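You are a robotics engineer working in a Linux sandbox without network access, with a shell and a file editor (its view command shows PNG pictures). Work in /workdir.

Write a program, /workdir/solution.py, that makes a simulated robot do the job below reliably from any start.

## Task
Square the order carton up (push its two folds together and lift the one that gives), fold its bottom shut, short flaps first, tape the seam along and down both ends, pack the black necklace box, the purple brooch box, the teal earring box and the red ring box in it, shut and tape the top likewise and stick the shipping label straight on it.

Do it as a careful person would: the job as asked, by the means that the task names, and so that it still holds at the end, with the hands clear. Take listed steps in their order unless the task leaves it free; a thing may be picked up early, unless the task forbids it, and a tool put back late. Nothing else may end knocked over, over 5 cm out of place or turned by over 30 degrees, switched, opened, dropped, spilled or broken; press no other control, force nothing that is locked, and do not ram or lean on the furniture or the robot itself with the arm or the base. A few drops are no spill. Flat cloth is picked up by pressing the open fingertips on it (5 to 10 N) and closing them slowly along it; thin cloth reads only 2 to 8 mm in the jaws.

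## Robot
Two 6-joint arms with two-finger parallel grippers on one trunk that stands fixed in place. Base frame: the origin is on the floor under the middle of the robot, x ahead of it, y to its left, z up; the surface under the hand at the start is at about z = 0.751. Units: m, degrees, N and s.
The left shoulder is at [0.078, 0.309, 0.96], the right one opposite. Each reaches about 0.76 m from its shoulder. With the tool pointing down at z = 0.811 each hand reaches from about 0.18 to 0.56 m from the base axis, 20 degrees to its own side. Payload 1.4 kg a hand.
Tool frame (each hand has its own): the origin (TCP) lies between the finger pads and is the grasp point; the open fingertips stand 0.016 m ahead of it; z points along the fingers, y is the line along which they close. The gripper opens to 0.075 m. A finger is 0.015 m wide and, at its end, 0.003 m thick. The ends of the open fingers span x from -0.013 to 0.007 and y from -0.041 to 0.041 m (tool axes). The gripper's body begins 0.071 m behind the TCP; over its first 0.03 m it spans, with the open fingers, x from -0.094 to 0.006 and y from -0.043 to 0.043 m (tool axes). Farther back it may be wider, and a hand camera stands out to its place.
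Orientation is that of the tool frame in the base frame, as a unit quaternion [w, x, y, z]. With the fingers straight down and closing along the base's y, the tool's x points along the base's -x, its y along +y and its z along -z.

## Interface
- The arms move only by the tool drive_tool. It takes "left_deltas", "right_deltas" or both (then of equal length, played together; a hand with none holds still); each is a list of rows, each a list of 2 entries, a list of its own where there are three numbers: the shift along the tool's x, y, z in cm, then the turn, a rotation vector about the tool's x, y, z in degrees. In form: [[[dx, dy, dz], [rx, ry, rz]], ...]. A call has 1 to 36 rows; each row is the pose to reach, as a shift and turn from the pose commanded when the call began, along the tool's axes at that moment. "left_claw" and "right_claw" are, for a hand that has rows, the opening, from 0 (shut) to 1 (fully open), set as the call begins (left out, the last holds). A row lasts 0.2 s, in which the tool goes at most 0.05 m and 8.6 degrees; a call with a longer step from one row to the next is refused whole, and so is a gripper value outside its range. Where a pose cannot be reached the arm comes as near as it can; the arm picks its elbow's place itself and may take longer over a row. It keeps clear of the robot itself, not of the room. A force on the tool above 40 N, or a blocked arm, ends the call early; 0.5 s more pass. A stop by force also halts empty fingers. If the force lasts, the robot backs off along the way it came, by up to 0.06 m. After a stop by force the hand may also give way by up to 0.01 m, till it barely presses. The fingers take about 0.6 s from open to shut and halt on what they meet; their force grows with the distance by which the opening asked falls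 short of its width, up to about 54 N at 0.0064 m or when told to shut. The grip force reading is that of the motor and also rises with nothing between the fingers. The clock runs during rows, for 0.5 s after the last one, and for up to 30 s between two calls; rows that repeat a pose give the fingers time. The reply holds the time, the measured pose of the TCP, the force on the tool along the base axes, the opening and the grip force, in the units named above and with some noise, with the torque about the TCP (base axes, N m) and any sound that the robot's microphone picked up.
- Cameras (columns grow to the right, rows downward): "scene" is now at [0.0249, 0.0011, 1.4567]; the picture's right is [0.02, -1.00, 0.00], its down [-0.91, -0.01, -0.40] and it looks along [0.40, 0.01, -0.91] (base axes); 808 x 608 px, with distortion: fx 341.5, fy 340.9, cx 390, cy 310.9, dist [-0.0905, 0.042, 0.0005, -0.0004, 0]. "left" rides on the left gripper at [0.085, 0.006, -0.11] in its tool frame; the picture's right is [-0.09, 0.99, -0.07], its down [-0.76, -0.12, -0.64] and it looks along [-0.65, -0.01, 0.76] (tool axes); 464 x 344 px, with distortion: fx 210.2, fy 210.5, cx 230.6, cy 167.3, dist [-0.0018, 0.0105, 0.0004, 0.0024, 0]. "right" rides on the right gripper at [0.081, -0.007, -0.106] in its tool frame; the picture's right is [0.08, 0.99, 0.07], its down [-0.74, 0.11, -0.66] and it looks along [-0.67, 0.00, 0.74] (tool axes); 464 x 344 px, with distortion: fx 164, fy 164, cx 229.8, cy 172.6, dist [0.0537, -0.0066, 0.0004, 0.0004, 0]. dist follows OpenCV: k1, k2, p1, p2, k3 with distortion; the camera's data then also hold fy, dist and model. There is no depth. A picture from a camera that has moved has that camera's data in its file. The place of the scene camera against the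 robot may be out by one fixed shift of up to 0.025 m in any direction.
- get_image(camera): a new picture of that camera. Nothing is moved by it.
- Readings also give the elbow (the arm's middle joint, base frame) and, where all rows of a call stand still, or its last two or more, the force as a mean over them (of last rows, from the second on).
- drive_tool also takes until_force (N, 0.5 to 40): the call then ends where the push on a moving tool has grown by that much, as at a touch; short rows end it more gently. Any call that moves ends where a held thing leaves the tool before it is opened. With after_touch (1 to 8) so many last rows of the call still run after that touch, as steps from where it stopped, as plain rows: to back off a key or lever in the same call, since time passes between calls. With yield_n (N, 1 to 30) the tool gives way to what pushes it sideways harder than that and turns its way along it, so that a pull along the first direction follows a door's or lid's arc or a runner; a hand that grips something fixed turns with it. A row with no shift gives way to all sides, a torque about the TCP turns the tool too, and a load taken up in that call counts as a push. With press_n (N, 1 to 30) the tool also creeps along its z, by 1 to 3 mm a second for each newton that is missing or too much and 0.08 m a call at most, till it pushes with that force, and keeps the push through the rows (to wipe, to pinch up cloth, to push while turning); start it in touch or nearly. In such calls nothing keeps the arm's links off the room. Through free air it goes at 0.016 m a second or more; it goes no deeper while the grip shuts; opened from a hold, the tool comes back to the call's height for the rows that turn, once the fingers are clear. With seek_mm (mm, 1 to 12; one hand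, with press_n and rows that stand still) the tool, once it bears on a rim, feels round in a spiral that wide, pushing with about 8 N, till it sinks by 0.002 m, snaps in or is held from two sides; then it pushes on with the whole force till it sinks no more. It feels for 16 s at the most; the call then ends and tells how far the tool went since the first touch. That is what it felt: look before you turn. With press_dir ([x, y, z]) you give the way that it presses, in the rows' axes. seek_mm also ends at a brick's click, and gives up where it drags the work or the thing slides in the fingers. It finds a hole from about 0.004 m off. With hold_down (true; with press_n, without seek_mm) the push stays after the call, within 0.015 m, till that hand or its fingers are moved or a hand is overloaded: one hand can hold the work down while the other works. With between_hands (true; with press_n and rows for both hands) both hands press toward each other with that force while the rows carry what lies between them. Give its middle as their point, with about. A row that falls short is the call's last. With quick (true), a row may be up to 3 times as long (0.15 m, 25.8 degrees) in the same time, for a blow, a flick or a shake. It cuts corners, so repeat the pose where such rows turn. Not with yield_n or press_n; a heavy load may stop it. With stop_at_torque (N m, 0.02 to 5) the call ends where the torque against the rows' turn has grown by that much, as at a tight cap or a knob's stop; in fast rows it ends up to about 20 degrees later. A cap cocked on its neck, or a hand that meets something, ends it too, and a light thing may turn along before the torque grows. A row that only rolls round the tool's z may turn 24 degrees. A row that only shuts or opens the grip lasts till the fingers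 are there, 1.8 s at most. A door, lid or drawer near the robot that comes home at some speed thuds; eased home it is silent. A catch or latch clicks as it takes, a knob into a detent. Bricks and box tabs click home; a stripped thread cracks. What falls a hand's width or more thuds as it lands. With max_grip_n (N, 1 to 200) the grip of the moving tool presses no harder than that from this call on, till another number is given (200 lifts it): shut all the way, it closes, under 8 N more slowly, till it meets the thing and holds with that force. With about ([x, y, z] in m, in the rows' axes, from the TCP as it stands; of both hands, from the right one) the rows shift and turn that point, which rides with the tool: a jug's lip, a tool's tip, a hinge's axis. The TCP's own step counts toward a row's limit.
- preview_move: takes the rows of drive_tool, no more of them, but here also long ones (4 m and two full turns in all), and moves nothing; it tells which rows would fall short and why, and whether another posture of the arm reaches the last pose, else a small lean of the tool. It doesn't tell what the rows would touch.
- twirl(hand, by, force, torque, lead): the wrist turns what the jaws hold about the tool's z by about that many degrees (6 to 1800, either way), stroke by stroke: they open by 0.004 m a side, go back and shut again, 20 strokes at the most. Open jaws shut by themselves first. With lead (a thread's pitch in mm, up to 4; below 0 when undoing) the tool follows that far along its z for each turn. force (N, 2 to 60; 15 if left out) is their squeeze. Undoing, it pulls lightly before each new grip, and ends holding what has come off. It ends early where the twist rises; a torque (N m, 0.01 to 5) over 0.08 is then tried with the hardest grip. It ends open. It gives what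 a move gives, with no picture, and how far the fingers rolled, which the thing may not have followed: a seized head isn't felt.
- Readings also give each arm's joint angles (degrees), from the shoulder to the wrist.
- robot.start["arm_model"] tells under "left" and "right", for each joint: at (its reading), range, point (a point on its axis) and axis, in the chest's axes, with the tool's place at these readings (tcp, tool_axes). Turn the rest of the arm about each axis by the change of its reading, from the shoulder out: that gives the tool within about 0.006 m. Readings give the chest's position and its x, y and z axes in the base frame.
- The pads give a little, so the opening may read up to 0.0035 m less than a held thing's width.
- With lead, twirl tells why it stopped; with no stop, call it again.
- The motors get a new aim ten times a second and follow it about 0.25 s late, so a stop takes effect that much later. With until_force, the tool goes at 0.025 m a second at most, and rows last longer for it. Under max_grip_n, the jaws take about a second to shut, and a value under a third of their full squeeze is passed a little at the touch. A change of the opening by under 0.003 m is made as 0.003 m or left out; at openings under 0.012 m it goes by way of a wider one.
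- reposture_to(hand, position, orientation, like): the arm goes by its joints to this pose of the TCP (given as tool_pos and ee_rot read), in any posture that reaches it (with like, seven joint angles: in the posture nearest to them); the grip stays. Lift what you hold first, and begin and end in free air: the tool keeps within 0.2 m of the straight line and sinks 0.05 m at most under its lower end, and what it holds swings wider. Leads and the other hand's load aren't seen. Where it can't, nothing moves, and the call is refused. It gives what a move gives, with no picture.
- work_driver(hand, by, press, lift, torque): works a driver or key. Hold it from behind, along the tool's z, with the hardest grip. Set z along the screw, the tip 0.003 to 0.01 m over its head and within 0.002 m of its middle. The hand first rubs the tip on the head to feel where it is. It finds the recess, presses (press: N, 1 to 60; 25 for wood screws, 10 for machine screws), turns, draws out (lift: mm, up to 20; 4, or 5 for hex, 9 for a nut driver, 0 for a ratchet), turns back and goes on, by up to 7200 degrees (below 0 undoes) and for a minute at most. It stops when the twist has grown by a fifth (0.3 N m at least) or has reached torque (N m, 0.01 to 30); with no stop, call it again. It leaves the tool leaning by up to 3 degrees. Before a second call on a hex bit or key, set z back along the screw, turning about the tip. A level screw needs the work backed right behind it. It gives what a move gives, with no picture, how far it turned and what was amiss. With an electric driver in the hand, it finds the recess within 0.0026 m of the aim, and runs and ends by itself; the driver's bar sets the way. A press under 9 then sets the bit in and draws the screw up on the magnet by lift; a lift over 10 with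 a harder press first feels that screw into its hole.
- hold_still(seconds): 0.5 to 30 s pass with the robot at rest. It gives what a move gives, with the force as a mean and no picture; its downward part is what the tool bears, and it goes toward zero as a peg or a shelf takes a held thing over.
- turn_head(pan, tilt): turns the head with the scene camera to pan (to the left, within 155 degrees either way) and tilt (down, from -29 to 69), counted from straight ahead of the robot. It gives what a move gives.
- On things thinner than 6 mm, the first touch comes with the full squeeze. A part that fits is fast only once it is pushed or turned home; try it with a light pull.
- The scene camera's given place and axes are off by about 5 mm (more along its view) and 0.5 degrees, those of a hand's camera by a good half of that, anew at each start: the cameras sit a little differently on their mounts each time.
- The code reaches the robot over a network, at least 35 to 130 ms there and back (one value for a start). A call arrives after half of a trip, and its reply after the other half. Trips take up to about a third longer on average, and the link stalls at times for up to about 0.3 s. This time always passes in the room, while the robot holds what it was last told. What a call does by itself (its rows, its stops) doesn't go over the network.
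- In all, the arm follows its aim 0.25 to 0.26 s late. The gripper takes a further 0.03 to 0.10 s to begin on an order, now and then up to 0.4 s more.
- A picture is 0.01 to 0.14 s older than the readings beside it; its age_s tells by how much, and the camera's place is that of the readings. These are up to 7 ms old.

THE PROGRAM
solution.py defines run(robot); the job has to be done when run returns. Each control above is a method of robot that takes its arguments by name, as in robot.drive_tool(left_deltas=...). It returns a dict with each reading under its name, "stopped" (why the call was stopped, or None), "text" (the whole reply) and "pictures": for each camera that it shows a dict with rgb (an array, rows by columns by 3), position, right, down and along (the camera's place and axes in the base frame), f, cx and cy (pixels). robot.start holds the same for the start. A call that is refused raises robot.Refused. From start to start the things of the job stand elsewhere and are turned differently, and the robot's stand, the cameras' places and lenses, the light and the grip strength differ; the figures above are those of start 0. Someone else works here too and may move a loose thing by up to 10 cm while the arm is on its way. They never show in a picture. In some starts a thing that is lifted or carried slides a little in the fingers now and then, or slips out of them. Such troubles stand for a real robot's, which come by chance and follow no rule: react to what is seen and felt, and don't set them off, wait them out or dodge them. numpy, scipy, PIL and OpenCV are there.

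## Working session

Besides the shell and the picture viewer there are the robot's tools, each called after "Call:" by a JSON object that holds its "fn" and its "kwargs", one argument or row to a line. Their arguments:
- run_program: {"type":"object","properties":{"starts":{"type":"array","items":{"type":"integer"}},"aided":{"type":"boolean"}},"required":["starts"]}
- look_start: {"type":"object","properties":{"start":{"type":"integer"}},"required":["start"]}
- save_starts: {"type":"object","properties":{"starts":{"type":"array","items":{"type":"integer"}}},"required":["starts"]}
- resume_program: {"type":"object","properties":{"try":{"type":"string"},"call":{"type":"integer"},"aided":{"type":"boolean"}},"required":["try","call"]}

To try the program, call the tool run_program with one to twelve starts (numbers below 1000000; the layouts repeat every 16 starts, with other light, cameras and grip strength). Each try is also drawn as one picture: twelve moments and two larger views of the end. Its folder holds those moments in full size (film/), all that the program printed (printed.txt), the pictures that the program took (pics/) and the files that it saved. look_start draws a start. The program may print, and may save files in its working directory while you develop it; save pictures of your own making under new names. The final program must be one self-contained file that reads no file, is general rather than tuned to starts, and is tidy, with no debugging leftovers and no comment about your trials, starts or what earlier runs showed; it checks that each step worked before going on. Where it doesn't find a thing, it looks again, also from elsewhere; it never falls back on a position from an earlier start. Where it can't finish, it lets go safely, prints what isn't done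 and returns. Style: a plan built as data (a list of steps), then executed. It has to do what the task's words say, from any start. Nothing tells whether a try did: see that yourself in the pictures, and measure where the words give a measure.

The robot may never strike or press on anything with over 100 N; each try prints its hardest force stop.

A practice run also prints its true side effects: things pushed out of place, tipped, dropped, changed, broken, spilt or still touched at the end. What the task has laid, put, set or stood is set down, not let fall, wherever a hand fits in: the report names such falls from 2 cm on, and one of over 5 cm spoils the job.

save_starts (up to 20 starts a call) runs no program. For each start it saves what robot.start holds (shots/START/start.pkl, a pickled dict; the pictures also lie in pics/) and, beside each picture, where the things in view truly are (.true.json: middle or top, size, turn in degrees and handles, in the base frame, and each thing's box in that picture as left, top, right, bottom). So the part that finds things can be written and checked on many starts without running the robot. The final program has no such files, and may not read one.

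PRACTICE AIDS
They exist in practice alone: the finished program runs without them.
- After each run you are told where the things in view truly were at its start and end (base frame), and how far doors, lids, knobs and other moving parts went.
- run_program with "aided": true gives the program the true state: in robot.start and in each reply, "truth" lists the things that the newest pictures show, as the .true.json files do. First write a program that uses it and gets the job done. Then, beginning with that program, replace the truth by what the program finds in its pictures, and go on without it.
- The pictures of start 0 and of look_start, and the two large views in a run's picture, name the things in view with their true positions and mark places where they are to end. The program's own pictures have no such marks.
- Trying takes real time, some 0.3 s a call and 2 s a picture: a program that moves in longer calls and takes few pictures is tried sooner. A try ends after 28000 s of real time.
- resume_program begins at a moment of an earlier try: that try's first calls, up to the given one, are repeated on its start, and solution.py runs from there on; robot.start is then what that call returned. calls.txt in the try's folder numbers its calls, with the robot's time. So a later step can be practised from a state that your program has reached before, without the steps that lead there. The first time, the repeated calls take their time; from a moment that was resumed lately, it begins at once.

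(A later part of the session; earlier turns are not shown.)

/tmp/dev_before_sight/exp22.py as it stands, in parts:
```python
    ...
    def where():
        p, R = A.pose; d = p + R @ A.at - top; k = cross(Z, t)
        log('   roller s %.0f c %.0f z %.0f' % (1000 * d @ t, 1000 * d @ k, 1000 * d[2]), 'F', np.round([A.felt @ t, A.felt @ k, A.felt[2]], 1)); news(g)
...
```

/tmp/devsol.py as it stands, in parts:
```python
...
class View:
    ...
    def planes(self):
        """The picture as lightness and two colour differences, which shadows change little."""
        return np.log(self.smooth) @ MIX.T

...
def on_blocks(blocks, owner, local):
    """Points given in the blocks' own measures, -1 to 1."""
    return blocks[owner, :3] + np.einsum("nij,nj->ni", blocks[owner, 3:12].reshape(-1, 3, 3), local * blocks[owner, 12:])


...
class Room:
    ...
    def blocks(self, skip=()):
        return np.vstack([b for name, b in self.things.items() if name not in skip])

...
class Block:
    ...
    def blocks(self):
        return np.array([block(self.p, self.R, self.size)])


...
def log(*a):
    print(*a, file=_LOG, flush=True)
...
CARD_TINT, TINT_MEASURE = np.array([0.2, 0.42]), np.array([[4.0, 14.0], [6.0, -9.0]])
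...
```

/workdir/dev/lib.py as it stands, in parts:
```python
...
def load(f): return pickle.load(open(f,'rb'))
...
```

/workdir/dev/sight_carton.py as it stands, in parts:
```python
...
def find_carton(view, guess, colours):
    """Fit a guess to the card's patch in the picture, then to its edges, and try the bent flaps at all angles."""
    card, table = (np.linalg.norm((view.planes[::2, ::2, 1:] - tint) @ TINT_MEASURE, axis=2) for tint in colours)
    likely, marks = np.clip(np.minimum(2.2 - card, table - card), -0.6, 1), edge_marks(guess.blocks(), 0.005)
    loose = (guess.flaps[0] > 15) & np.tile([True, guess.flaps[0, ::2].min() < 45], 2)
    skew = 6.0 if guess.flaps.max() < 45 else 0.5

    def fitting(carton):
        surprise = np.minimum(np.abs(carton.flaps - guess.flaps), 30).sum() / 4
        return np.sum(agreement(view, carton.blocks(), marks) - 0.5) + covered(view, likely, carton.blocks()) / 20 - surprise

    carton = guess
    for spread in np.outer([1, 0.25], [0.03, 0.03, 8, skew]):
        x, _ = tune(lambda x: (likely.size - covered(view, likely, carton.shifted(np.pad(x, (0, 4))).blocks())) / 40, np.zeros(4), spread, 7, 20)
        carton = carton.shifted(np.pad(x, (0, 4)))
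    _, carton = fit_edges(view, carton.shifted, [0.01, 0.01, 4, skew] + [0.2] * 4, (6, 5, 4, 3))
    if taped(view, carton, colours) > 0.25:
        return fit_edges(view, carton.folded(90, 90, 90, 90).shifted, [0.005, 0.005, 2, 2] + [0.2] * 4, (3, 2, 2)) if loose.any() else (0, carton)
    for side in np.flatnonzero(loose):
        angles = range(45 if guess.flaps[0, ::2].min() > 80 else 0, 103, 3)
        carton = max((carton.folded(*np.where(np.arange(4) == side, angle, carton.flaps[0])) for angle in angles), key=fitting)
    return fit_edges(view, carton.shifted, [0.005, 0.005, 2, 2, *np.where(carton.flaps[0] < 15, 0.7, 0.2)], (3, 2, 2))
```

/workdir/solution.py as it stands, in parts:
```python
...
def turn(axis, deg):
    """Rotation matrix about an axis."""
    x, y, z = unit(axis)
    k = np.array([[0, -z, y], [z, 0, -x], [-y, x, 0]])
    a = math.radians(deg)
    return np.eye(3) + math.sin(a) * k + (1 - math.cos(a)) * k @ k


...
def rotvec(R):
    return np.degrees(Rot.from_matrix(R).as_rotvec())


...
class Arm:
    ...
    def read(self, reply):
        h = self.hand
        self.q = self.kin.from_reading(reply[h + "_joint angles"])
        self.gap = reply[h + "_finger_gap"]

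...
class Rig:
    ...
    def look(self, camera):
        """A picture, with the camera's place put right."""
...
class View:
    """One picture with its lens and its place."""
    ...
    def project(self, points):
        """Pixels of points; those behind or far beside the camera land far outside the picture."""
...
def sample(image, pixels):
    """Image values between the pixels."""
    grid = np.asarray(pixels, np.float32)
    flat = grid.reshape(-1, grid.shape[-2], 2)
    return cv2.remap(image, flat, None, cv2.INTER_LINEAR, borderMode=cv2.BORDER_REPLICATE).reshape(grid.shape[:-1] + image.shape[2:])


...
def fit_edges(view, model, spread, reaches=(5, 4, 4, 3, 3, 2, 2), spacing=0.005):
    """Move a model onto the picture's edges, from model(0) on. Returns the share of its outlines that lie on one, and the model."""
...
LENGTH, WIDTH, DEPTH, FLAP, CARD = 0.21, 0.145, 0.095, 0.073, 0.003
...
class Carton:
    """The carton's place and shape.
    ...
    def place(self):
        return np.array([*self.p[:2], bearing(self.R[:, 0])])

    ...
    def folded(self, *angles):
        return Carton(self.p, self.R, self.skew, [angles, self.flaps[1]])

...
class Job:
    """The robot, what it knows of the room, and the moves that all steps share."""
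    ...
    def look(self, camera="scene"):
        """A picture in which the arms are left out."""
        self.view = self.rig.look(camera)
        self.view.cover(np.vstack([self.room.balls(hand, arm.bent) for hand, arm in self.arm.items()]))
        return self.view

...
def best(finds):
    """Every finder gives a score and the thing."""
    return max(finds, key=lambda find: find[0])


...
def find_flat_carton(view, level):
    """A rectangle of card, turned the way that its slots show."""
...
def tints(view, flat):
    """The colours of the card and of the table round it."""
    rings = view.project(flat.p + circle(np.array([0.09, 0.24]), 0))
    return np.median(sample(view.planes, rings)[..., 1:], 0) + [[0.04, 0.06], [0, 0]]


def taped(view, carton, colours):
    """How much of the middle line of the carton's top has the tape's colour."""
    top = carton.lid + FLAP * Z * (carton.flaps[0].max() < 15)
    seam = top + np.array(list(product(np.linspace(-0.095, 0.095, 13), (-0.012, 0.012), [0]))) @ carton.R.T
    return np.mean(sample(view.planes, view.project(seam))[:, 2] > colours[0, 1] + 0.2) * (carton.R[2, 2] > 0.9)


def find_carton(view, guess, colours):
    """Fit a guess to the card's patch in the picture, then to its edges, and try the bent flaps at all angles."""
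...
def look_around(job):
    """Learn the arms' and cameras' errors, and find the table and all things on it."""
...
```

View /workdir/v/f4034.png

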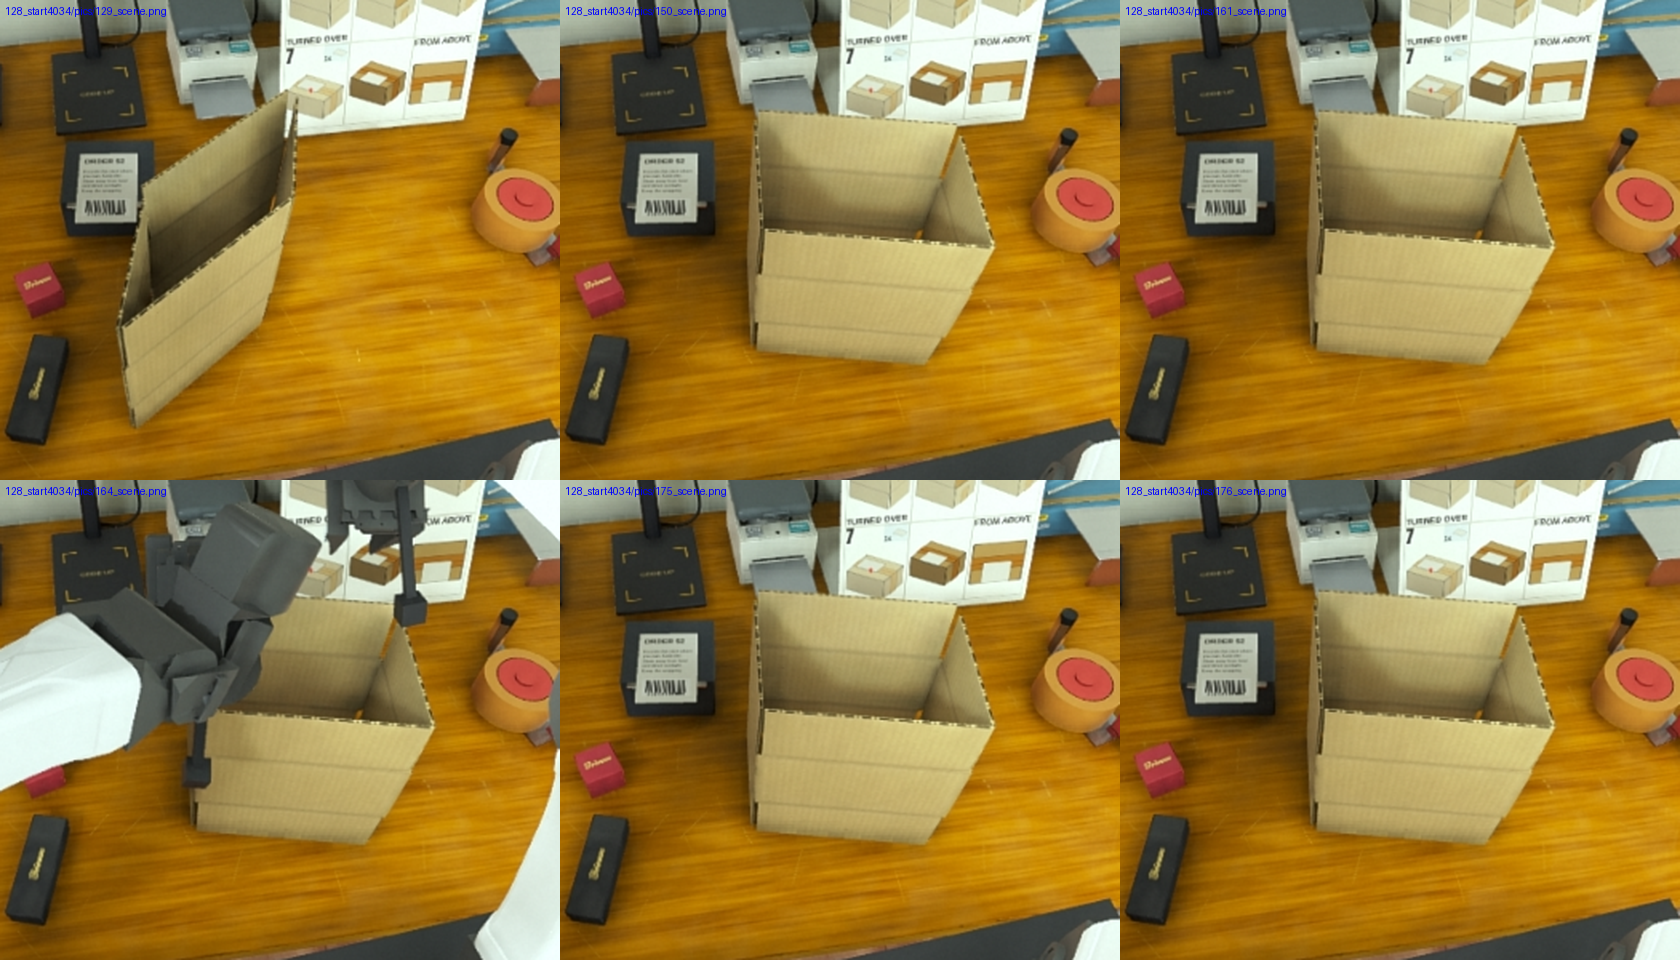

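```bash
cd /workdir && grep -n "^class View" -A42 solution.py; grep -n "^class Carton" -A62 solution.py; grep -n "^def fit_edges" -A28 solution.py; grep -n "^def covered" -A12 solution.py; grep -n "^def agreement" -A14 solution.py;  grep -n "^def tune" -A18 solution.py; grep -n "TINT_MEASURE =\|job.tints\|taped(" solution.py
```

```text
416:class View:
417-    """One picture with its lens and its place."""
418-
419-    def __init__(self, pic):
420-        self.rgb = np.ascontiguousarray(pic["rgb"], np.uint8)
421-        self.p = np.array(pic["position"], float)
422-        u, _, vt = np.linalg.svd(np.column_stack([pic["right"], pic["down"], pic["along"]]))
423-        self.R = u @ vt
424-        self.given = self.p, self.R
425-        self.f = np.array([pic["f"], pic.get("fy", pic["f"])], float)
426-        self.c = np.array([pic["cx"], pic["cy"]], float)
427-        self.dist = np.array(pic.get("dist", np.zeros(5)), float)
428-        self.cover(np.zeros((0, 4)))
429-
430-    @cached_property
431-    def smooth(self):
432-        return cv2.GaussianBlur(self.rgb.astype(np.float32), (0, 0), 0.6) + 12
433-
434-    @cached_property
435-    def planes(self):
436-        """The picture as lightness and two colour differences, which shadows change little."""
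437-        return np.log(self.smooth) @ MIX.T
438-
439-    def project(self, points):
440-        """Pixels of points; those behind or far beside the camera land far outside the picture."""
441-        local = (np.asarray(points, float) - self.p) @ self.R
442-        depth = np.maximum(local[..., 2], 1e-3)
443-        x, y = local[..., 0] / depth, local[..., 1] / depth
444-        k1, k2, p1, p2, k3 = self.dist
445-        r2 = np.minimum(x * x + y * y, 3.5)
446-        s = 1 + r2 * (k1 + r2 * (k2 + r2 * k3))
447-        a, b = np.clip(x, -2, 2), np.clip(y, -2, 2)
448-        return np.stack([x * s + 2 * p1 * a * b + p2 * (r2 + 2 * a * a),
449-                         y * s + p1 * (r2 + 2 * b * b) + 2 * p2 * a * b], -1) * self.f + self.c
450-
451-    def rays(self, pixels):
452-        pixels = np.asarray(pixels, float)
453-        K = np.array([[self.f[0], 0, self.c[0]], [0, self.f[1], self.c[1]], [0, 0, 1]])
454-        n = cv2.undistortPointsIter(pixels.reshape(-1, 1, 2), K, self.dist, None, None, (cv2.TERM_CRITERIA_COUNT, 25, 0))
455-        return (np.c_[n.reshape(-1, 2), np.ones(len(n))] @ self.R.T).reshape(pixels.shape[:-1] + (3,))
456-
457-    def on_level(self, pixels, z):
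458-        d = self.rays(pixels)
978:class Carton:
979-    """The carton's place and shape.
980-
981-    Its x runs along the long walls and its z toward the end being worked on (end 0).
982-    Sides 0 and 2 are the long ones. Flap angles count inward from straight on.
983-    """
984-
985-    def __init__(self, p, R, skew=90.0, flaps=0.0):
986-        self.p, self.R, self.skew = np.array(p, float), R, skew
987-        self.flaps = np.zeros((2, 4)) + flaps
988-
989-    @property
990-    def place(self):
991-        return np.array([*self.p[:2], bearing(self.R[:, 0])])
992-
993-    @property
994-    def lid(self):
995-        """The middle of the shut flaps' upper face."""
996-        return self.p + (DEPTH / 2 + 0.002) * Z
997-
998-    def moved(self, x, y, yaw):
999-        return Carton([x, y, self.p[2]], turn(Z, yaw - bearing(self.R[:, 0])) @ self.R, self.skew, self.flaps)
1000-
1001-    def shifted(self, x):
1002-        """Changed in place (x, y, yaw), skew and the angles of four flaps."""
1003-        return self.sheared(max(self.skew + x[3], 1.5)).moved(*self.place + x[:3]).folded(*self.flaps[0] + x[4:])
1004-
1005-    def folded(self, *angles):
1006-        return Carton(self.p, self.R, self.skew, [angles, self.flaps[1]])
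1007-
1008-    def sheared(self, skew):
1009-        """With the walls at another angle, side 0 staying where it is."""
1010-        new = Carton(self.p, self.R, skew, self.flaps)
1011-        return Carton(self.p + self.corners()[0] - new.corners()[0], self.R, skew, self.flaps)
1012-
1013-    def corners(self):
1014-        """The middles of the four creases between the walls; 0 and 2 are the two folds."""
1015-        u, d = self.R[:, 0] * LENGTH / 2, self.R @ turn(Z, self.skew)[:, 0] * WIDTH / 2
1016-        return self.p + np.array([-u - d, u - d, u + d, d - u])
1017-
1018-    def side(self, i):
1019-        """The middle of a wall's inner face, the way it runs and the way out."""
1020-        corners = self.corners()
1021-        a, b = corners[i % 4], corners[(i + 1) % 4]
1022-        along = unit(b - a)
1023-        return (a + b) / 2, along, cross(along, self.R[:, 2])
1024-
1025-    def hinge(self, i, end=0):
1026-        middle, _, out = self.side(i)
1027-        return middle + out * CARD / 2 + self.R[:, 2] * (1 - 2 * end) * (DEPTH / 2 - 0.0035 * (i % 2))
1028-
1029-    def flap(self, i, end=0, angle=None):
1030-        """The way from a flap's hinge to its free edge, and the way its outer face looks."""
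1031-        a = math.radians(self.flaps[end, i] if angle is None else angle)
1032-        up, out = self.R[:, 2] * (1 - 2 * end), self.side(i)[2]
1033-        return up * math.cos(a) - out * math.sin(a), up * math.sin(a) + out * math.cos(a)
1034-
1035-    def blocks(self):
1036-        """Four walls, the four flaps of end 0, the four of end 1."""
1037-        walls, flaps = [], [[], []]
1038-        for i in range(4):
1039-            middle, along, out = self.side(i)
1040-            span = (LENGTH, WIDTH)[i % 2]
578:def fit_edges(view, model, spread, reaches=(5, 4, 4, 3, 3, 2, 2), spacing=0.005):
579-    """Move a model onto the picture's edges, from model(0) on. Returns the share of its outlines that lie on one, and the model."""
580-    spread, x, share = np.array(spread), np.zeros(len(spread)), 0.0
581-    marks = edge_marks(model(x).blocks(), spacing)
582-    for reach in reaches:
583-        shown, pixels, normal, strength = edge_profile(view, model(x * spread).blocks(), marks, reach)
584-        rows, inner, offsets = np.arange(len(pixels)), strength[:, 1:-1], np.arange(0.5 - reach, reach, 0.5)
585-        peaks = np.where((inner >= strength[:, :-2]) & (inner >= strength[:, 2:]), inner, 0)
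586-        k = (peaks * np.exp(-0.5 * (offsets / reach) ** 2)).argmax(1)
587-        low, top, high = strength[rows, k], strength[rows, k + 1], strength[rows, k + 2]
588-        miss = offsets[k] + np.clip(0.25 * (high - low) / (2 * top - low - high + 1e-9), -0.25, 0.25)
589-        weight, step = support(peaks[rows, k]), np.zeros(len(x))
590-        moved = [view.project(on_blocks(model((x + e) * spread).blocks(), *shown)) - pixels for e in 0.01 * np.eye(len(x))]
591-        slope = 100 * np.sum(moved * normal, 2).T
592-        for scale in (reach, 0.7 * reach):
593-            w = weight / (1 + ((miss - slope @ step) / scale) ** 2) ** 2 / 2
594-            step = np.linalg.solve((slope.T * w) @ slope + np.eye(len(x)), (slope.T * w) @ miss - x)
595-        x += step
596-        share = np.sum(weight / (1 + ((miss - slope @ step) / 1.5) ** 2)) / max(len(miss), 12)
597-    return share, model(x * spread)
598-
599-
600-# ---------------------------------------------------------------- self-calibration
601-
602-MIRROR = np.array([-1, 1, 1, 1, -1, -1])
603-SURVEY = np.array([[15, 25, 66, 80, 6, 6], [-17, 25, 55, 82, 14, -60], [8, 8, 98, 52, -12, -80],
604-                   [27, -15, 138, 20, -22, -23], [37, -4, 116, 35, -29, 15], [11, 38, 58, 82, -2, 87],
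605-                   [-14, 12, 100, 42, 35, 80], [-32, 0, 142, 4, 59, 50], [-32, 0, 108, 45, 32, -20]], float)
606-ASIDE = np.array([-70.0, 8, 90, 75, 0, 0])
569:def covered(view, likely, blocks):
570-    """The sum of a half-size map over the patch that some thin plates make in the picture."""
571-    corners = on_blocks(blocks, np.arange(len(blocks)).repeat(4), np.tile([(-1, -1, 0), (1, -1, 0), (1, 1, 0), (-1, 1, 0)], (len(blocks), 1)))
572-    mask = np.zeros(likely.shape, np.uint8)
573-    for plate in view.project(corners).reshape(-1, 4, 2):
574-        cv2.fillConvexPoly(mask, np.int32(8 * np.clip(plate, -999, 1999)), 1, shift=4)
575-    return likely[mask & view.free[::2, ::2] > 0].sum()
576-
577-
578-def fit_edges(view, model, spread, reaches=(5, 4, 4, 3, 3, 2, 2), spacing=0.005):
579-    """Move a model onto the picture's edges, from model(0) on. Returns the share of its outlines that lie on one, and the model."""
580-    spread, x, share = np.array(spread), np.zeros(len(spread)), 0.0
581-    marks = edge_marks(model(x).blocks(), spacing)
560:def agreement(view, blocks, marks):
561-    """For each spot of the picture on which marks show, how well they lie on an edge."""
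562-    _, pixels, _, strength = edge_profile(view, blocks, marks, 1)
563-    spots, spot = np.unique(pixels // 5 @ [1, 1000], return_inverse=True)
564-    best = np.zeros(len(spots))
565-    np.maximum.at(best, spot, support(strength.max(1)))
566-    return best
567-
568-
569-def covered(view, likely, blocks):
570-    """The sum of a half-size map over the patch that some thin plates make in the picture."""
571-    corners = on_blocks(blocks, np.arange(len(blocks)).repeat(4), np.tile([(-1, -1, 0), (1, -1, 0), (1, 1, 0), (-1, 1, 0)], (len(blocks), 1)))
572-    mask = np.zeros(likely.shape, np.uint8)
573-    for plate in view.project(corners).reshape(-1, 4, 2):
574-        cv2.fillConvexPoly(mask, np.int32(8 * np.clip(plate, -999, 1999)), 1, shift=4)
795:def tune(cost, usual, spread, rounds=7, batch=30):
796-    """The values near the usual ones for which a cost is least, and that cost."""
797-    usual, spread = np.array(usual, float), np.array(spread, float)
798-    dice = np.random.default_rng(0)
799-    tried = [(cost(usual), np.zeros(len(usual)))]
800-    width = np.full(len(usual), 1.2)
801-    for k in range(rounds if tried[0][0] > 0.02 else 0):
802-        for _ in range(batch if k else 2 * batch):
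803-            x = tried[dice.integers(min(len(tried), 4)) if k else 0][1] + width * dice.standard_normal(len(usual))
804-            if k == 0 or 0.1 * x @ x < tried[3][0]:
805-                tried.append((cost(usual + x * spread) + 0.1 * x @ x, x))
806-        tried.sort(key=lambda t: t[0])
807-        width = 0.4 * width + 0.4 * np.std([x for _, x in tried[:6]], 0)
808-    total, x = tried[0]
809-    return usual + x * spread, total - 0.1 * x @ x
810-
811-
812-class Room:
813-    """What stands around, and moves that keep clear of it."""
1191:CARD_TINT, TINT_MEASURE = np.array([0.2, 0.42]), np.array([[4.0, 14.0], [6.0, -9.0]])
1362:def taped(view, carton, colours):
1385:    if taped(view, carton, colours) > 0.25:
1437:        found = find_carton(view, job.carton, job.tints)
1438:        return found if found[0] > 0.5 and not job.troubles else best([found, find_carton(view, job.things["carton"], job.tints)])
1469:    there, carton = find_carton(job.look(), job.carton, job.tints)
1559:    job.tints = tints(views[-1], job.carton)
2261:def is_taped(job):
2263:    return taped(job.view, carton, job.tints) > 0.8 and not job.strip_unfinished
```

```bash
cd /workdir && nproc && cat > /tmp/t1.py <<'EOF'
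import sys, json; sys.path.insert(0,'/workdir')
from solution import *
from PIL import Image
def V(d,n):
    f=f'{d}/pics/{n}'
    c=json.load(open(f+'.json')); c['rgb']=np.array(Image.open(f+'.png').convert('RGB')); return View(c)
if __name__=='__main__':
    d='runs/128_start4034'; level=0.7545
    v=V(d,'050_scene'); s,flat=find_flat_carton(v,level); col=tints(v,flat); print(s,flat.place,col.round(2))
    guess=Carton([0.403,-0.232,0.875],turn(Z,-107),90)
    for n in ('150_scene','151_scene','161_scene','175_scene','154_right','159_left'):
        v=V(d,n); s,c=find_carton(v,guess,col)
        top=c.lid+FLAP*Z
        seam=top+np.array(list(product(np.linspace(-0.095,0.095,13),(-0.012,0.012),[0])))@c.R.T
        print(n,round(s,2),c.place.round(3),round(c.skew,1),'taped',round(taped(v,c,col),2),'edges',round(fit_edges(v,c.shifted,[0.005,0.005,2,2]+[0.7]*4,(3,2,2))[0],2))
        print('   ',(sample(v.planes,v.project(seam))[:,2]-col[0,1]).round(2)[::2])
EOF
python3 /tmp/t1.py; sed -n 2258,2266p solution.py; sed -n 2638,2664p solution.py
```

```text
2
0.5263996305013797 [  0.48306141  -0.27889471 -14.2733297 ] [[0.13 0.54]
 [0.36 2.17]]
150_scene 0.42 [   0.417   -0.233 -108.335] 99.3 taped 0.0 edges 0.43
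    [ 0.    0.01 -0.01 -0.07 -0.08 -0.08 -0.07 -0.1  -0.08 -0.09 -0.1  -0.05
 -0.09]
151_scene 0.42 [   0.417   -0.233 -108.262] 99.3 taped 0.0 edges 0.42
    [-0.01  0.    0.   -0.07 -0.08 -0.08 -0.08 -0.1  -0.08 -0.09 -0.11 -0.05
 -0.08]
161_scene 0.42 [   0.417   -0.233 -108.31 ] 99.3 taped 0.0 edges 0.42
    [-0.    0.01  0.01 -0.07 -0.08 -0.08 -0.08 -0.1  -0.08 -0.08 -0.11 -0.05
 -0.08]
175_scene 0.42 [   0.417   -0.233 -108.355] 99.4 taped 0.0 edges 0.42
    [ 0.    0.    0.   -0.07 -0.08 -0.08 -0.08 -0.09 -0.08 -0.09 -0.11 -0.05
 -0.08]
154_right 0.53 [   0.403   -0.235 -108.395] 96.5 taped 0.19 edges 0.53
    [-0.22 -0.1  -0.03  1.15  1.19  1.26  1.25  1.5   0.   -0.   -0.06 -0.16
 -0.19]
159_left 0.47 [  0.443  -0.245 -83.801] 77.5 taped 0.0 edges 0.47
    [ 0.07  0.08  0.09  0.08  0.07  0.07  0.07  0.08  0.07  0.06  0.03 -0.04
 -0.04]
    right.at = TIP


def is_taped(job):
    carton = see_carton(job)
    return taped(job.view, carton, job.tints) > 0.8 and not job.strip_unfinished


def put_gun_back(job):
    dabs = [(along, across, up) for along in np.linspace(0.047, -0.047, 6) for across in (-0.018, 0.018) for up in (0.008, 0, 0, 0, 0, 0.008)]
    job.move({"right": [press(x, *dab) for dab in dabs]}, push={"right": [NONE, NONE, -7 * Z, -7 * Z, NONE, NONE] * (len(dabs) // 6)})
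    job.move({"right": press(x, *dabs[-1][:2], 0.05)})
    job.park()
    see_carton(job)


# ---------------------------------------------------------------- the plan

# Each step is a list of actions, which pass over what is done already, and the test that it has worked.
Step = namedtuple("Step", "what actions worked")
TAPING = [partial(right_gun, until=is_gun_handy), fold_long_flaps, take_gun, tape_seam, put_gun_back]
PLAN = [
    Step("find the things", [look_around], knows_all_things),
    Step("square the carton up", [make_room, place_flat_carton, open_carton, stand_carton_up, square_carton], is_square),
    Step("shut and tape its bottom",
         [partial(fold_short_flaps, usual=TUCKING), partial(place_carton, places=FOR_THE_BOTTOM), *TAPING], is_taped),
    Step("turn it over", [turn_carton_over], is_turned_over),
    *(Step(f"pack the {name}",
           [partial(place_carton, places=FOR_PACKING), partial(take_out_fallen_box, name=name), partial(pack_box, name=name)],
           partial(is_packed, name=name)) for name in BOXES),
    Step("shut and tape its top",
         [partial(place_carton, places=FOR_THE_TOP), partial(fold_short_flaps, usual=BENDING), trap_short_flaps, *TAPING], is_taped),
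    Step("stick the shipping label on it", [take_label, stick_label], is_labelled),
    Step("leave the tape gun as it lay", [look_again, partial(right_gun, until=is_gun_home)], is_gun_home),
]
TRIES = 7
```

```bash
cd /workdir && cat > /tmp/t2.py <<'EOF'
import sys; sys.path.insert(0,'/tmp')
from t1 import *
d='runs/128_start4034'; level=0.7545
v=V(d,'050_scene'); s,flat=find_flat_carton(v,level); col=tints(v,flat)
guess=Carton([0.403,-0.232,0.875],turn(Z,-107),90)
v=V(d,'150_scene')
card, table = (np.linalg.norm((v.planes[::2, ::2, 1:] - tint) @ TINT_MEASURE, axis=2) for tint in col)
likely=np.clip(np.minimum(2.2 - card, table - card), -0.6, 1)
s,c=find_carton(v,guess,col)
truth=Carton([0.403,-0.232,0.875],turn(Z,-107.5),96.6)
s2,c2=fit_edges(v,truth.shifted,[0.01,0.01,4,6]+[0.2]*4,(6,5,4,3)); s2,c2=fit_edges(v,c2.shifted,[0.005,0.005,2,2]+[0.7]*4,(3,2,2))
print(s,c.place,c.skew,s2,c2.place,c2.skew,c2.flaps[0])
print('near wall tint',[(sample(v.planes,v.project(np.array([[0.33,-0.217,z]])))[0,1:]).round(2) for z in (0.77,0.8,0.85,0.9,0.97)],col[0])
def dr(im,c,colr):
    b=c.blocks(); P=on_blocks(b,np.arange(len(b)).repeat(4),np.tile([(-1,-1,0),(1,-1,0),(1,1,0),(-1,1,0)],(len(b),1)))
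    for pl in v.project(P).reshape(-1,4,2): cv2.polylines(im,[np.int32((pl+.5)*3)],True,colr,1)
    return im
A=cv2.resize(v.rgb,None,fx=3,fy=3,interpolation=cv2.INTER_CUBIC)
L=cv2.resize(np.uint8((likely+.6)/1.6*255),None,fx=6,fy=6,interpolation=cv2.INTER_NEAREST); L=np.dstack([L]*3)
cr=lambda im: im[510:1110,1140:1760]
Image.fromarray(np.hstack([cr(dr(A.copy(),c,(255,0,0))),cr(dr(L,c,(255,0,0))),cr(dr(A.copy(),c2,(0,0,255)))])).save('v/f4034b.png')
EOF
python3 /tmp/t2.py
```

```text
0.42000197599442257 [   0.41735599   -0.23343034 -108.33535656] 99.32305174559373 0.4580422028935868 [   0.4135918    -0.2311526  -107.59215071] 98.0755830230674 [ 1.57339883 -1.17616236 -0.06201859  0.33638461]
near wall tint [array([0.34, 1.53], dtype=float32), array([0.12, 0.52], dtype=float32), array([0.11, 0.49], dtype=float32), array([0.1, 0.5], dtype=float32), array([0.08, 0.46], dtype=float32)] [0.12981068 0.54330367]
```

View /workdir/v/f4034b.png

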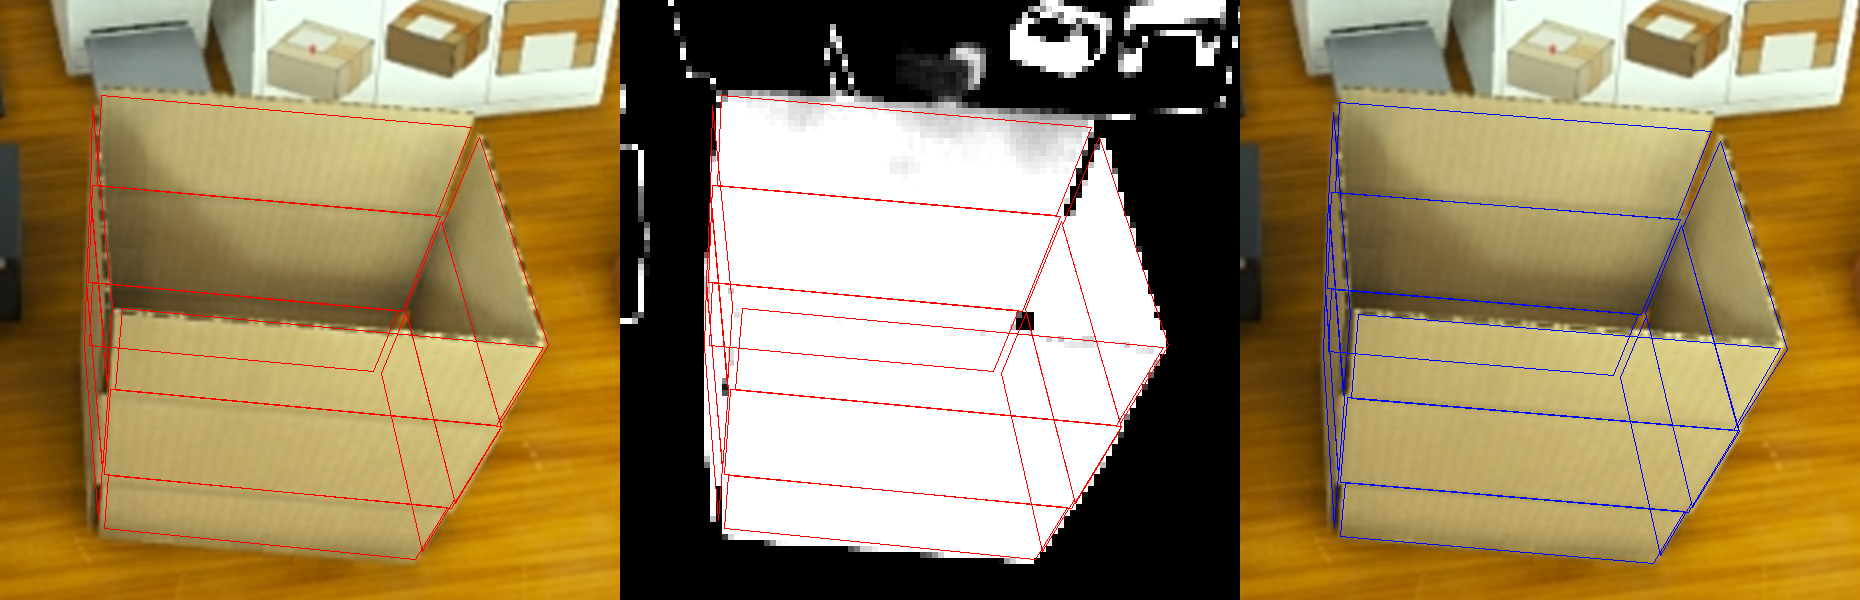

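```bash
cd /workdir; cat tc.sh | head -20; ls dev | tr '\n' ' ' | cut -c1-1500; echo; grep -n "def note_seen" -A14 dev/dbg.py | cut -c1-200; sed -n 28,38p dev/lib.py | cut -c1-200; d=$(ls -d runs/113_* | head -1); echo $d; ls $d | head -12 | tr '\n' ' '; grep -n -i "carton" $d/log.txt | head -8 | cut -c1-220; grep -n "def see_carton" -A12 dev/see.py; grep -n "def find_carton" dev/*.py
```

```text
export OMP_NUM_THREADS=1; python3 dev/tcar.py 0 2 $1 $2 & python3 dev/tcar.py 1 2 $1 $2; wait; python3 dev/tcar2.py $3
ba.py ba2.py calib.py cam.py dbg.py drive.py dropper.py dry.py erect.py exp1.py exp10.py exp11.py exp12.py exp13.py exp14.py exp15.py exp16.py exp17.py exp18.py exp19.py exp2.py exp20.py exp21.py exp22.py exp23.py exp24.py exp25.py exp26.py exp27.py exp28.py exp29.py exp3.py exp30.py exp31.py exp32.py exp33.py exp34.py exp35.py exp36.py exp37.py exp38.py exp39.py exp4.py exp40.py exp41.py exp42.py exp43.py exp44.py exp45.py exp5.py exp6.py exp7.py exp8.py exp9.py final_096.txt final_100.txt final_104.txt final_105.txt final_117.txt final_120.txt final_128.txt final_solution.txt flaps.py head.txt job.py kin.py label.py lib.py main.py mkds.py mont.py pack.py parts.txt prim.py probe_far.txt probe_spy.txt ref.py rig.py room.py routelog.py see.py sight_carton.py sight_gun.py sight_things.py sol.py stepwise.py tape.py tbox.py tcal.py tcar.py tcar2.py tfall.py tgun.py truesight.py 

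def loadview(run,name):
    f=rundir(run)+'/'+name; d=load(f+'.pkl'); v=View.__new__(View); v.__dict__.update(d['view']); v.rgb=np.ascontiguousarray(cv2.imread(f+'.png')[...,::-1]); v.name=name; v.cover(np.zeros((0,4)))
    v.truth={t['name']:t for t in d['truth'] or []}; v.arms={}
    for h in HANDS:
        a=Arm.__new__(Arm); a.__dict__.update(d['arms'][h]); a.kin=Kinematics(h); v.arms[h]=a
    if name=='039s':
        m=load(sorted(glob.glob(rundir(run)+'/ck*.pk'))[0])['mount']['scene']; p,R=v.given; v.p,v.R=p+R@m[:3],R@from_rotvec(m[3:])
    if v.camera in HANDS and len(v.reading)==2:
        a=v.arms[v.camera]; (p0,R0),(pq,Rq),(p1,R1)=a.kin.pose(v.reading[0]),a.kin.pose(a.q),v.tool
        p=p0+R0@R1.T@(v.p-p1); R=R0@R1.T@v.R; v.p=p1+R1@Rq.T@(p-pq); v.R=R1@Rq.T@R
    return v
runs/113_start505
004l.pkl 004l.png 005r.pkl 005r.png 008l.pkl 008l.png 009r.pkl 009r.png 012l.pkl 012l.png 013r.pkl 013r.png 32:  SEE flat carton s 0.56 [447 -149] y-124 sk2 [0 0 0 0] ERR [2 -1 -1] -0.0 sk0 [0 0 0 0] 
51:>> 1 1 place_flat_carton
52:CHECKPOINT place_flat_carton 0.8 s 48
53:>> 1 2 open_carton
57:  SEE carton s 0.56 [447 -149] y-124 sk3 [-1 0 0 -1] ERR [1 -1 0] -0.0 sk1 [-1 0 0 -1] here 0.56 gulf 1
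72:  SEE carton s 0.59 [456 -136] y-123 sk34 [-1 0 -1 -1] ERR [2 -1 0] -0.1 sk0 [-1 0 -1 -1] 
73:CHECKPOINT open_carton 3.7 s 65
74:>> 1 3 stand_carton_up
45:def see_carton(job):
46-    """The carton as it should be by now; failing that, as it was last seen."""
47-    def find(view):
48-        found = find_carton(view, job.carton, job.tints)
49-        return found if found[0] > 0.5 and not job.troubles else best([found, find_carton(view, job.things["carton"], job.tints)])
50-
51-    job.expect(job.note("carton", see(job, "carton", find, 0.42, job.carton.p)))
52-    follow_the_rest(job)
53-    return job.carton
54-
55-
56-def find_on_table(job, view, name, size, near, reach):
57-    """A box anywhere but among the machines."""
dev/sight_carton.py:28:def find_carton(view, guess, colours):
```

```bash
cd /workdir && cat dev/tcar.py | cut -c1-260; grep -n "def note_seen" -A16 dev/*.py | cut -c1-230 | head -24; python3 - <<'EOF'
import glob,re,numpy as np
rows=[]
for f in sorted(glob.glob('runs/09[1-9]_*/log.txt')+glob.glob('runs/1[01]*/log.txt')):
    st=''
    for l in open(f):
        if l.startswith('>>'): st=l.split()[1]+' '+l.split()[3]
        m=re.match(r'\s+SEE carton s ([\d.]+)',l)
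        if m and 'here' not in l: rows.append((st,float(m[1]),f[5:-8]))
from collections import defaultdict
g=defaultdict(list)
for st,s,f in rows: g[st].append(s)
for st,v in g.items():
    if len(v)>15: print(st,len(v),np.percentile(v,[0,5,50]).round(2))
print(len({f for *_,f in rows}))
EOF
```

```text
exec(open('/workdir/dev/sol.py').read()); tune=_tune
part,parts,every=map(int,sys.argv[1:4]); far=float(sys.argv[4]); T={}; out=[]; t0=time.time()
for i,d in enumerate(d for d in dataset('s') if d['run'][0]>=62 and d['fresh'] and d['name']!='039s'):
    if i%(parts*every)!=part*every: continue
    s=d['run'][1]; c=d['carton']; rng=np.random.default_rng(i)
    if not (c.R[2,2]>0.99 or c.R[2,1]>0.99): continue
    if s not in T:
        f=sorted(glob.glob('/workdir/runs/*_start%d/039s.png'%s))[-1]; v=loadview((int(f.split('/')[3][:3]),s),'039s'); T[s]=tints(v,find_flat_carton(v,d['z0'])[1])
    job=fakejob(d); v=job.look(); up=c.R[2,2]>0.9; yaw=bearing(c.R[:,0]); u=turn(Z,yaw)@X
    shut=c.flaps[1].min()>45
    g=Carton([*c.p[:2],d['z0']+(DEPTH/2+(CARD/2 if shut else FLAP) if up else CARD+WIDTH/2*math.sin(math.radians(c.skew)))],turn(Z,yaw) if up else np.c_[u,Z,cross(u,Z)],c.skew,[c.flaps[0],[90*shut]*4])
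    wrong=up and c.flaps[0].max()<9 and 'place_c' in d['step']; loose=(1,3) if wrong or 'fold_s' in d['step'] else (2,1,3) if 'trap' in d['step'] else (0,2) if 'fold_l' in d['step'] or 'tape' in d['step'] or 'take_g' in d['step'] else (); free=not shut and c.f
    a=rng.uniform(0,6.3); x=np.r_[far*math.cos(a),far*math.sin(a),rng.normal()*8,(rng.normal()*10 if up else rng.normal()*5*(c.skew>10)) if free else rng.normal(),rng.normal(size=4)*(8 if loose else 0.7)]
    if wrong: x[3]=0; x[5::2]=80
    if loose==(0,2): x[4:]=90-c.flaps[0]
    if loose==(1,3): x[4::2]*=0.1
    sc,f=find_carton(v,g.shifted(x),T[s],loose)
    e=np.r_[1000*(f.p-c.p)[:2],(bearing(f.R[:,0])-yaw+180)%360-180,f.skew-c.skew,f.flaps[0]-c.flaps[0]]
    bad=(np.abs(e)>[5,5,2.5,4,8,8,8,8]).any(); out.append((d['id'],d['step'],sc,e,tag(overlay(v,[f],320),d['id']) if bad else None))
pickle.dump(out,open('/tmp/tc%d.pkl'%part,'wb')); print(len(out),'%.1f s each'%((time.time()-t0)/len(out)))
dev/truesight.py:10:def note_seen(job, name, score, thing, view, more=''):
dev/truesight.py-11-    s = '  SEE %s %s %.2f %s y%.0f' % (name, view.camera[0], score, _i(1000 * thing.p[:2]), bearing(thing.R[:, 0])); car = 'carton' in name
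dev/truesight.py-12-    if car: s += ' sk%.0f %s' % (thing.skew, _i(thing.flaps[0]))
dev/truesight.py-13-    if 'gun' in name: s += ' ' + 'ABECD'[int(np.argmax([R[2] @ thing.R[2] for R in Gun.RESTS]))] + (' mid%s' % _i(1000 * thing.at(np.array([-0.039, -0.007, 0]))) if 'gun' in job.fallen else '')
dev/truesight.py-14-    if TRUTH:
dev/truesight.py-15-        t = t_carton(job, thing) if car else true_gun() if 'gun' in name else t_block('shipping label' if name == 'label' else name, thing.size); per = 360 if car or 'gun' in name else 90 if 'red' in name else 
dev/truesight.py-16-        s += ' ERR %s %.1f' % (_i(1000 * (thing.p - t.p)), (bearing(thing.R[:, 0]) - bearing(t.R[:, 0]) + per / 2) % per - per / 2)
dev/truesight.py-17-        if car: s += ' sk%.0f %s' % (thing.skew - t.skew, _i(thing.flaps[0] - t.flaps[0]))
dev/truesight.py-18-    log(s, more)
dev/truesight.py-19-def go_dry():
dev/truesight.py-20-    def see_held_gun(job): job.held = Gun(-GUN_GRASP[1].T @ GUN_GRASP[0], GUN_GRASP[1].T); return job.held
dev/truesight.py-21-    def see_held_label(job, way):
dev/truesight.py-22-        p, R = job.arm['left'].pose; S = turn(Z, bearing(way)) @ turn(Y, DROOP); return Block(p + R @ TIP + S[:, 0] * 0.043, S, LABEL)
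dev/truesight.py-23-    globals().update(see_held_gun=see_held_gun, see_held_label=see_held_label, see_carton=lambda job: job.carton, check_unmoved=lambda job: None, see_gun=lambda job, *a: job.things['gun'],
dev/truesight.py-24-                     see_box=lambda job, name, *a: job.things[name], see_label=lambda job: job.things['label'])
dev/truesight.py-25-def furnish(job, z0, points):
dev/truesight.py-26-    job.room = Room(job.rig, z0); job.things = {}
1 place_flat_carton 69 [0.56 0.57 0.6 ]
1 open_carton 49 [0.57 0.58 0.6 ]
1 stand_carton_up 49 [0.53 0.55 0.61]
1 square_carton 51 [0.49 0.51 0.57]
2 fold_short_flaps 49 [0.52 0.54 0.59]
2 place_carton 102 [0.5  0.52 0.58]
2 fold_long_flaps 51 [0.49 0.5  0.54]
2 is_taped 52 [0.46 0.47 0.5 ]
3 turn_carton_over 49 [0.56 0.56 0.6 ]
4 place_carton 102 [0.47 0.51 0.57]
5 place_carton 96 [0.5  0.51 0.56]
6 place_carton 56 [0.5  0.51 0.56]
7 place_carton 56 [0.5  0.51 0.56]
8 place_carton 105 [0.49 0.51 0.56]
8 fold_short_flaps 49 [0.53 0.55 0.6 ]
8 trap_short_flaps 52 [0.53 0.56 0.6 ]
8 fold_long_flaps 54 [0.48 0.51 0.57]
8 is_taped 54 [0.47 0.49 0.53]
9 stick_label 51 [0.5  0.5  0.55]
10 look_again 49 [0.49 0.5  0.55]
56
```

```bash
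cd /workdir && python3 - <<'EOF'
p='dev/sight_carton.py'; s=open(p).read()
a="""    if taped(view, carton, colours) > 0.25:
"""
b="""    if guess.flaps.max() > 15 and taped(view, carton, colours) > 0.25:
"""
assert s.count(a)==1; s=s.replace(a,b)
a="""    return fit_edges(view, carton.shifted, [0.005, 0.005, 2, 2, *np.where(carton.flaps[0] < 15, 0.7, 0.2)], (3, 2, 2))
"""
b="""    return fit_closely(view, carton)
"""
assert s.count(a)==1; s=s.replace(a,b)
a="def find_carton(view, guess, colours):\n"
b='''def fit_closely(view, carton):
    """The last fit to the edges. Where it is poor, a flap that should stand straight may have been bent a little."""
    straight = carton.flaps[0] < 15
    spread = [0.005, 0.005, 2, 2, *np.where(straight, 0.7, 0.2)]
    finds = [fit_edges(view, carton.shifted, spread, (3, 2, 2))]
    if finds[0][0] < 0.5:
        for side, angle in product(np.flatnonzero(straight), (-13, -6, 0, 7)):
            score, bent = fit_edges(view, carton.folded(*np.where(np.arange(4) == side, angle, carton.flaps[0])).shifted, spread, (4, 3, 2, 2))
            finds.append((score - 0.02, bent))
    return best(finds)


'''+a
assert s.count(a)==1; s=s.replace(a,b)
open(p,'w').write(s)
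EOF
./final.sh && cp solution.py /tmp/cand.py && cp dev/final_128.txt solution.py && cp dev/final_128.txt /tmp/old.py && cat > /tmp/t3.py <<'EOF'
import sys,json,time; sys.path.insert(0,'/tmp')
import numpy as np, old, cand
from PIL import Image
d='/workdir/runs/128_start4034'
for M in (old,cand):
    def V(n):
        f=f'{d}/pics/{n}'; c=json.load(open(f+'.json')); c['rgb']=np.array(Image.open(f+'.png').convert('RGB')); return M.View(c)
    v=V('050_scene'); col=M.tints(v,M.find_flat_carton(v,0.7545)[1])
    for z in (0.871,0.875,0.879,0.883):
        for g in (([0.403,-0.232,z],-107,90),([0.443,-0.245,z],-83.8,77.5)):
            t=time.time(); s,c=M.find_carton(V('175_scene'),M.Carton(g[0],M.turn(M.Z,g[1]),g[2]),col)
            print(M.__name__,z,g[1],round(s,2),c.place.round(3),round(c.skew,1),c.flaps[0].round(),'%.1fs'%(time.time()-t))
EOF
OMP_NUM_THREADS=1 python3 /tmp/t3.py
```

```text
undefined set()
unused set() set()
2735 lines; longest 148
old 0.871 -107 0.4 [   0.419   -0.235 -108.753] 100.1 [ 0. -1.  0. -1.] 0.6s
old 0.871 -83.8 0.42 [   0.417   -0.234 -108.129] 99.3 [ 2. -1.  0. -0.] 0.5s
old 0.875 -107 0.42 [   0.417   -0.233 -108.355] 99.4 [-0. -1. -0. -1.] 0.5s
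old 0.875 -83.8 0.44 [   0.417   -0.232 -108.898] 99.5 [ 0. -1. -0. -0.] 0.6s
old 0.879 -107 0.47 [   0.416   -0.232 -108.191] 98.6 [-0. -0. -1. -0.] 0.5s
old 0.879 -83.8 0.47 [   0.415   -0.232 -108.232] 98.6 [-0. -0. -0.  0.] 0.5s
old 0.883 -107 0.52 [   0.413   -0.231 -107.624] 97.8 [-1.  0. -2.  0.] 0.5s
old 0.883 -83.8 0.52 [   0.413   -0.231 -107.616] 97.9 [-1.  0. -2.  0.] 0.5s
cand 0.871 -107 0.43 [   0.417   -0.234 -107.417] 98.8 [  2.  -1. -14.  -1.] 1.5s
cand 0.871 -83.8 0.43 [   0.416   -0.234 -107.171] 98.4 [  2.  -1. -14.  -1.] 1.4s
cand 0.875 -107 0.48 [   0.414   -0.232 -107.404] 97.9 [  2.  -1. -13.  -0.] 1.4s
cand 0.875 -83.8 0.48 [   0.414   -0.232 -107.363] 97.9 [  2.  -1. -13.   0.] 1.5s
cand 0.879 -107 0.5 [   0.415   -0.232 -107.836] 98.1 [-0. -0. -6.  0.] 1.5s
cand 0.879 -83.8 0.5 [   0.415   -0.232 -107.813] 98.1 [-0. -0. -6. -0.] 1.5s
cand 0.883 -107 0.52 [   0.413   -0.231 -107.624] 97.8 [-1.  0. -2.  0.] 0.5s
cand 0.883 -83.8 0.52 [   0.413   -0.231 -107.616] 97.9 [-1.  0. -2.  0.] 0.5s
```

```bash
cd /workdir && cp dev/final_128.txt solution.py && cat >> solution.py <<'EOF'


def run(robot):
    job = Job(robot)
    look_around(job)
    v = job.look()
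    print("CAL", repr(dict(level=float(job.room.level), dp=(v.given[1].T @ (v.p - v.given[0])).tolist(), dr=rotvec(v.given[1].T @ v.R).tolist(),
                     tints=job.tints.tolist(), place=job.carton.place.tolist())))
EOF
```

```text
(no output)
```

Call:
{"fn": "run_program", "kwargs": {
  "starts": [4034],
  "aided": true
}}

```text
start 4034: the program ran to its end; ended at 41 s after 49 calls; force stops 0; side effects: none; picture: runs/129_start4034/film.png
truly, at the start (base frame, m): order carton middle [0.402, -0.263, 0.756], turned -14.0 degrees; black necklace box middle [0.342, 0.07, 0.769], turned -110.0 degrees; order carton inside top [0.392, -0.304, 0.83], turned -14.0 degrees; purple brooch box middle [0.332, -0.028, 0.771], turned 73.0 degrees; teal earring box middle [0.425, -0.071, 0.77], turned -86.0 degrees; red ring box middle [0.472, 0.055, 0.775], turned -76.0 degrees; shipping label middle [0.575, -0.05, 0.83], turned -101.0 degrees; order carton left bottom flap middle [0.351, -0.333, 0.762], turned to 0.0 degrees (shut 90.0, open 0.0); order carton left wall middle [0.37, -0.255, 0.762], turned to 2.0 degrees (shut 90.0, open 0.0); order carton front bottom flap middle [0.382, -0.344, 0.756], turned to 0.0 degrees (shut 90.0, open 0.0); order carton left top flap middle [0.389, -0.176, 0.762], turned to 0.0 degrees (shut 90.0, open 0.0); order carton front top flap middle [0.422, -0.181, 0.756], turned to 0.0 degrees (shut 90.0, open 0.0); flower brooch middle [0.556, 0.351, 0.76], turned 176.0 degrees; bead bracelet middle [0.583, 0.449, 0.761]; order slip middle [0.557, 0.23, 0.755], turned -62.0 degrees; order carton back bottom flap middle [0.522, -0.379, 0.765], turned to 0.0 degrees (shut 90.0, open 0.0)
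truly, at the end (base frame, m): order carton middle [0.402, -0.263, 0.756], turned -14.0 degrees; black necklace box middle [0.342, 0.07, 0.769], turned -110.0 degrees; order carton inside top [0.392, -0.304, 0.83], turned -14.0 degrees; purple brooch box middle [0.332, -0.028, 0.771], turned 73.0 degrees; teal earring box middle [0.425, -0.071, 0.77], turned -86.0 degrees; red ring box middle [0.472, 0.055, 0.775], turned -76.0 degrees; shipping label middle [0.575, -0.05, 0.83], turned -101.0 degrees; red tape gun middle [0.427, -0.609, 0.784], turned 11.0 degrees; order carton left bottom flap middle [0.351, -0.333, 0.762], turned to 0.0 degrees (shut 90.0, open 0.0); order carton front bottom flap middle [0.382, -0.344, 0.756], turned to 0.0 degrees (shut 90.0, open 0.0); flower brooch middle [0.556, 0.351, 0.76], turned 176.0 degrees; bead bracelet middle [0.583, 0.449, 0.761]; order carton left wall middle [0.37, -0.255, 0.762], turned to 2.0 degrees (shut 90.0, open 0.0); order carton back bottom flap middle [0.522, -0.379, 0.765], turned to 0.0 degrees (shut 90.0, open 0.0); order slip middle [0.557, 0.23, 0.755], turned -62.0 degrees; order carton back wall middle [0.542, -0.297, 0.765], turned to 178.0 degrees (shut 90.0, open 0.0)
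truly, parts that move: order carton left bottom flap turns from 90 (shut) to 0 (open) degrees: 0 at the start, 0 to 0 on the way, 0 at the end; order carton left wall turns from 90 (shut) to 0 (open) degrees: 2 at the start, 2 to 2 on the way, 2 at the end; order carton front bottom flap turns from 90 (shut) to 0 (open) degrees: 0 at the start, 0 to 0 on the way, 0 at the end; order carton left top flap turns from 90 (shut) to 0 (open) degrees: 0 at the start, 0 to 0 on the way, 0 at the end; order carton front top flap turns from 90 (shut) to 0 (open) degrees: 0 at the start, 0 to 0 on the way, 0 at the end; order carton back bottom flap turns from 90 (shut) to 0 (open) degrees: 0 at the start, 0 to 0 on the way, 0 at the end; order carton back top flap turns from 90 (shut) to 0 (open) degrees: 0 at the start, 0 to 0 on the way, 0 at the end; order carton back wall turns from 90 (shut) to 0 (open) degrees: 178 at the start, 178 to 178 on the way, 178 at the end
CAL {'level': 0.7531999999999969, 'dp': [0.004034054723037405, 0.014019275980269976, 0.004219828727775528], 'dr': [0.10365887437278137, -0.08084570409839174, -0.06738363773741171], 'tints': [[0.1297212326526642, 0.5394011414051056], [0.3687889575958252, 2.088555335998535]], 'place': [0.4699202060945364, -0.2788365836743185, -14.004357777407915]}
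```

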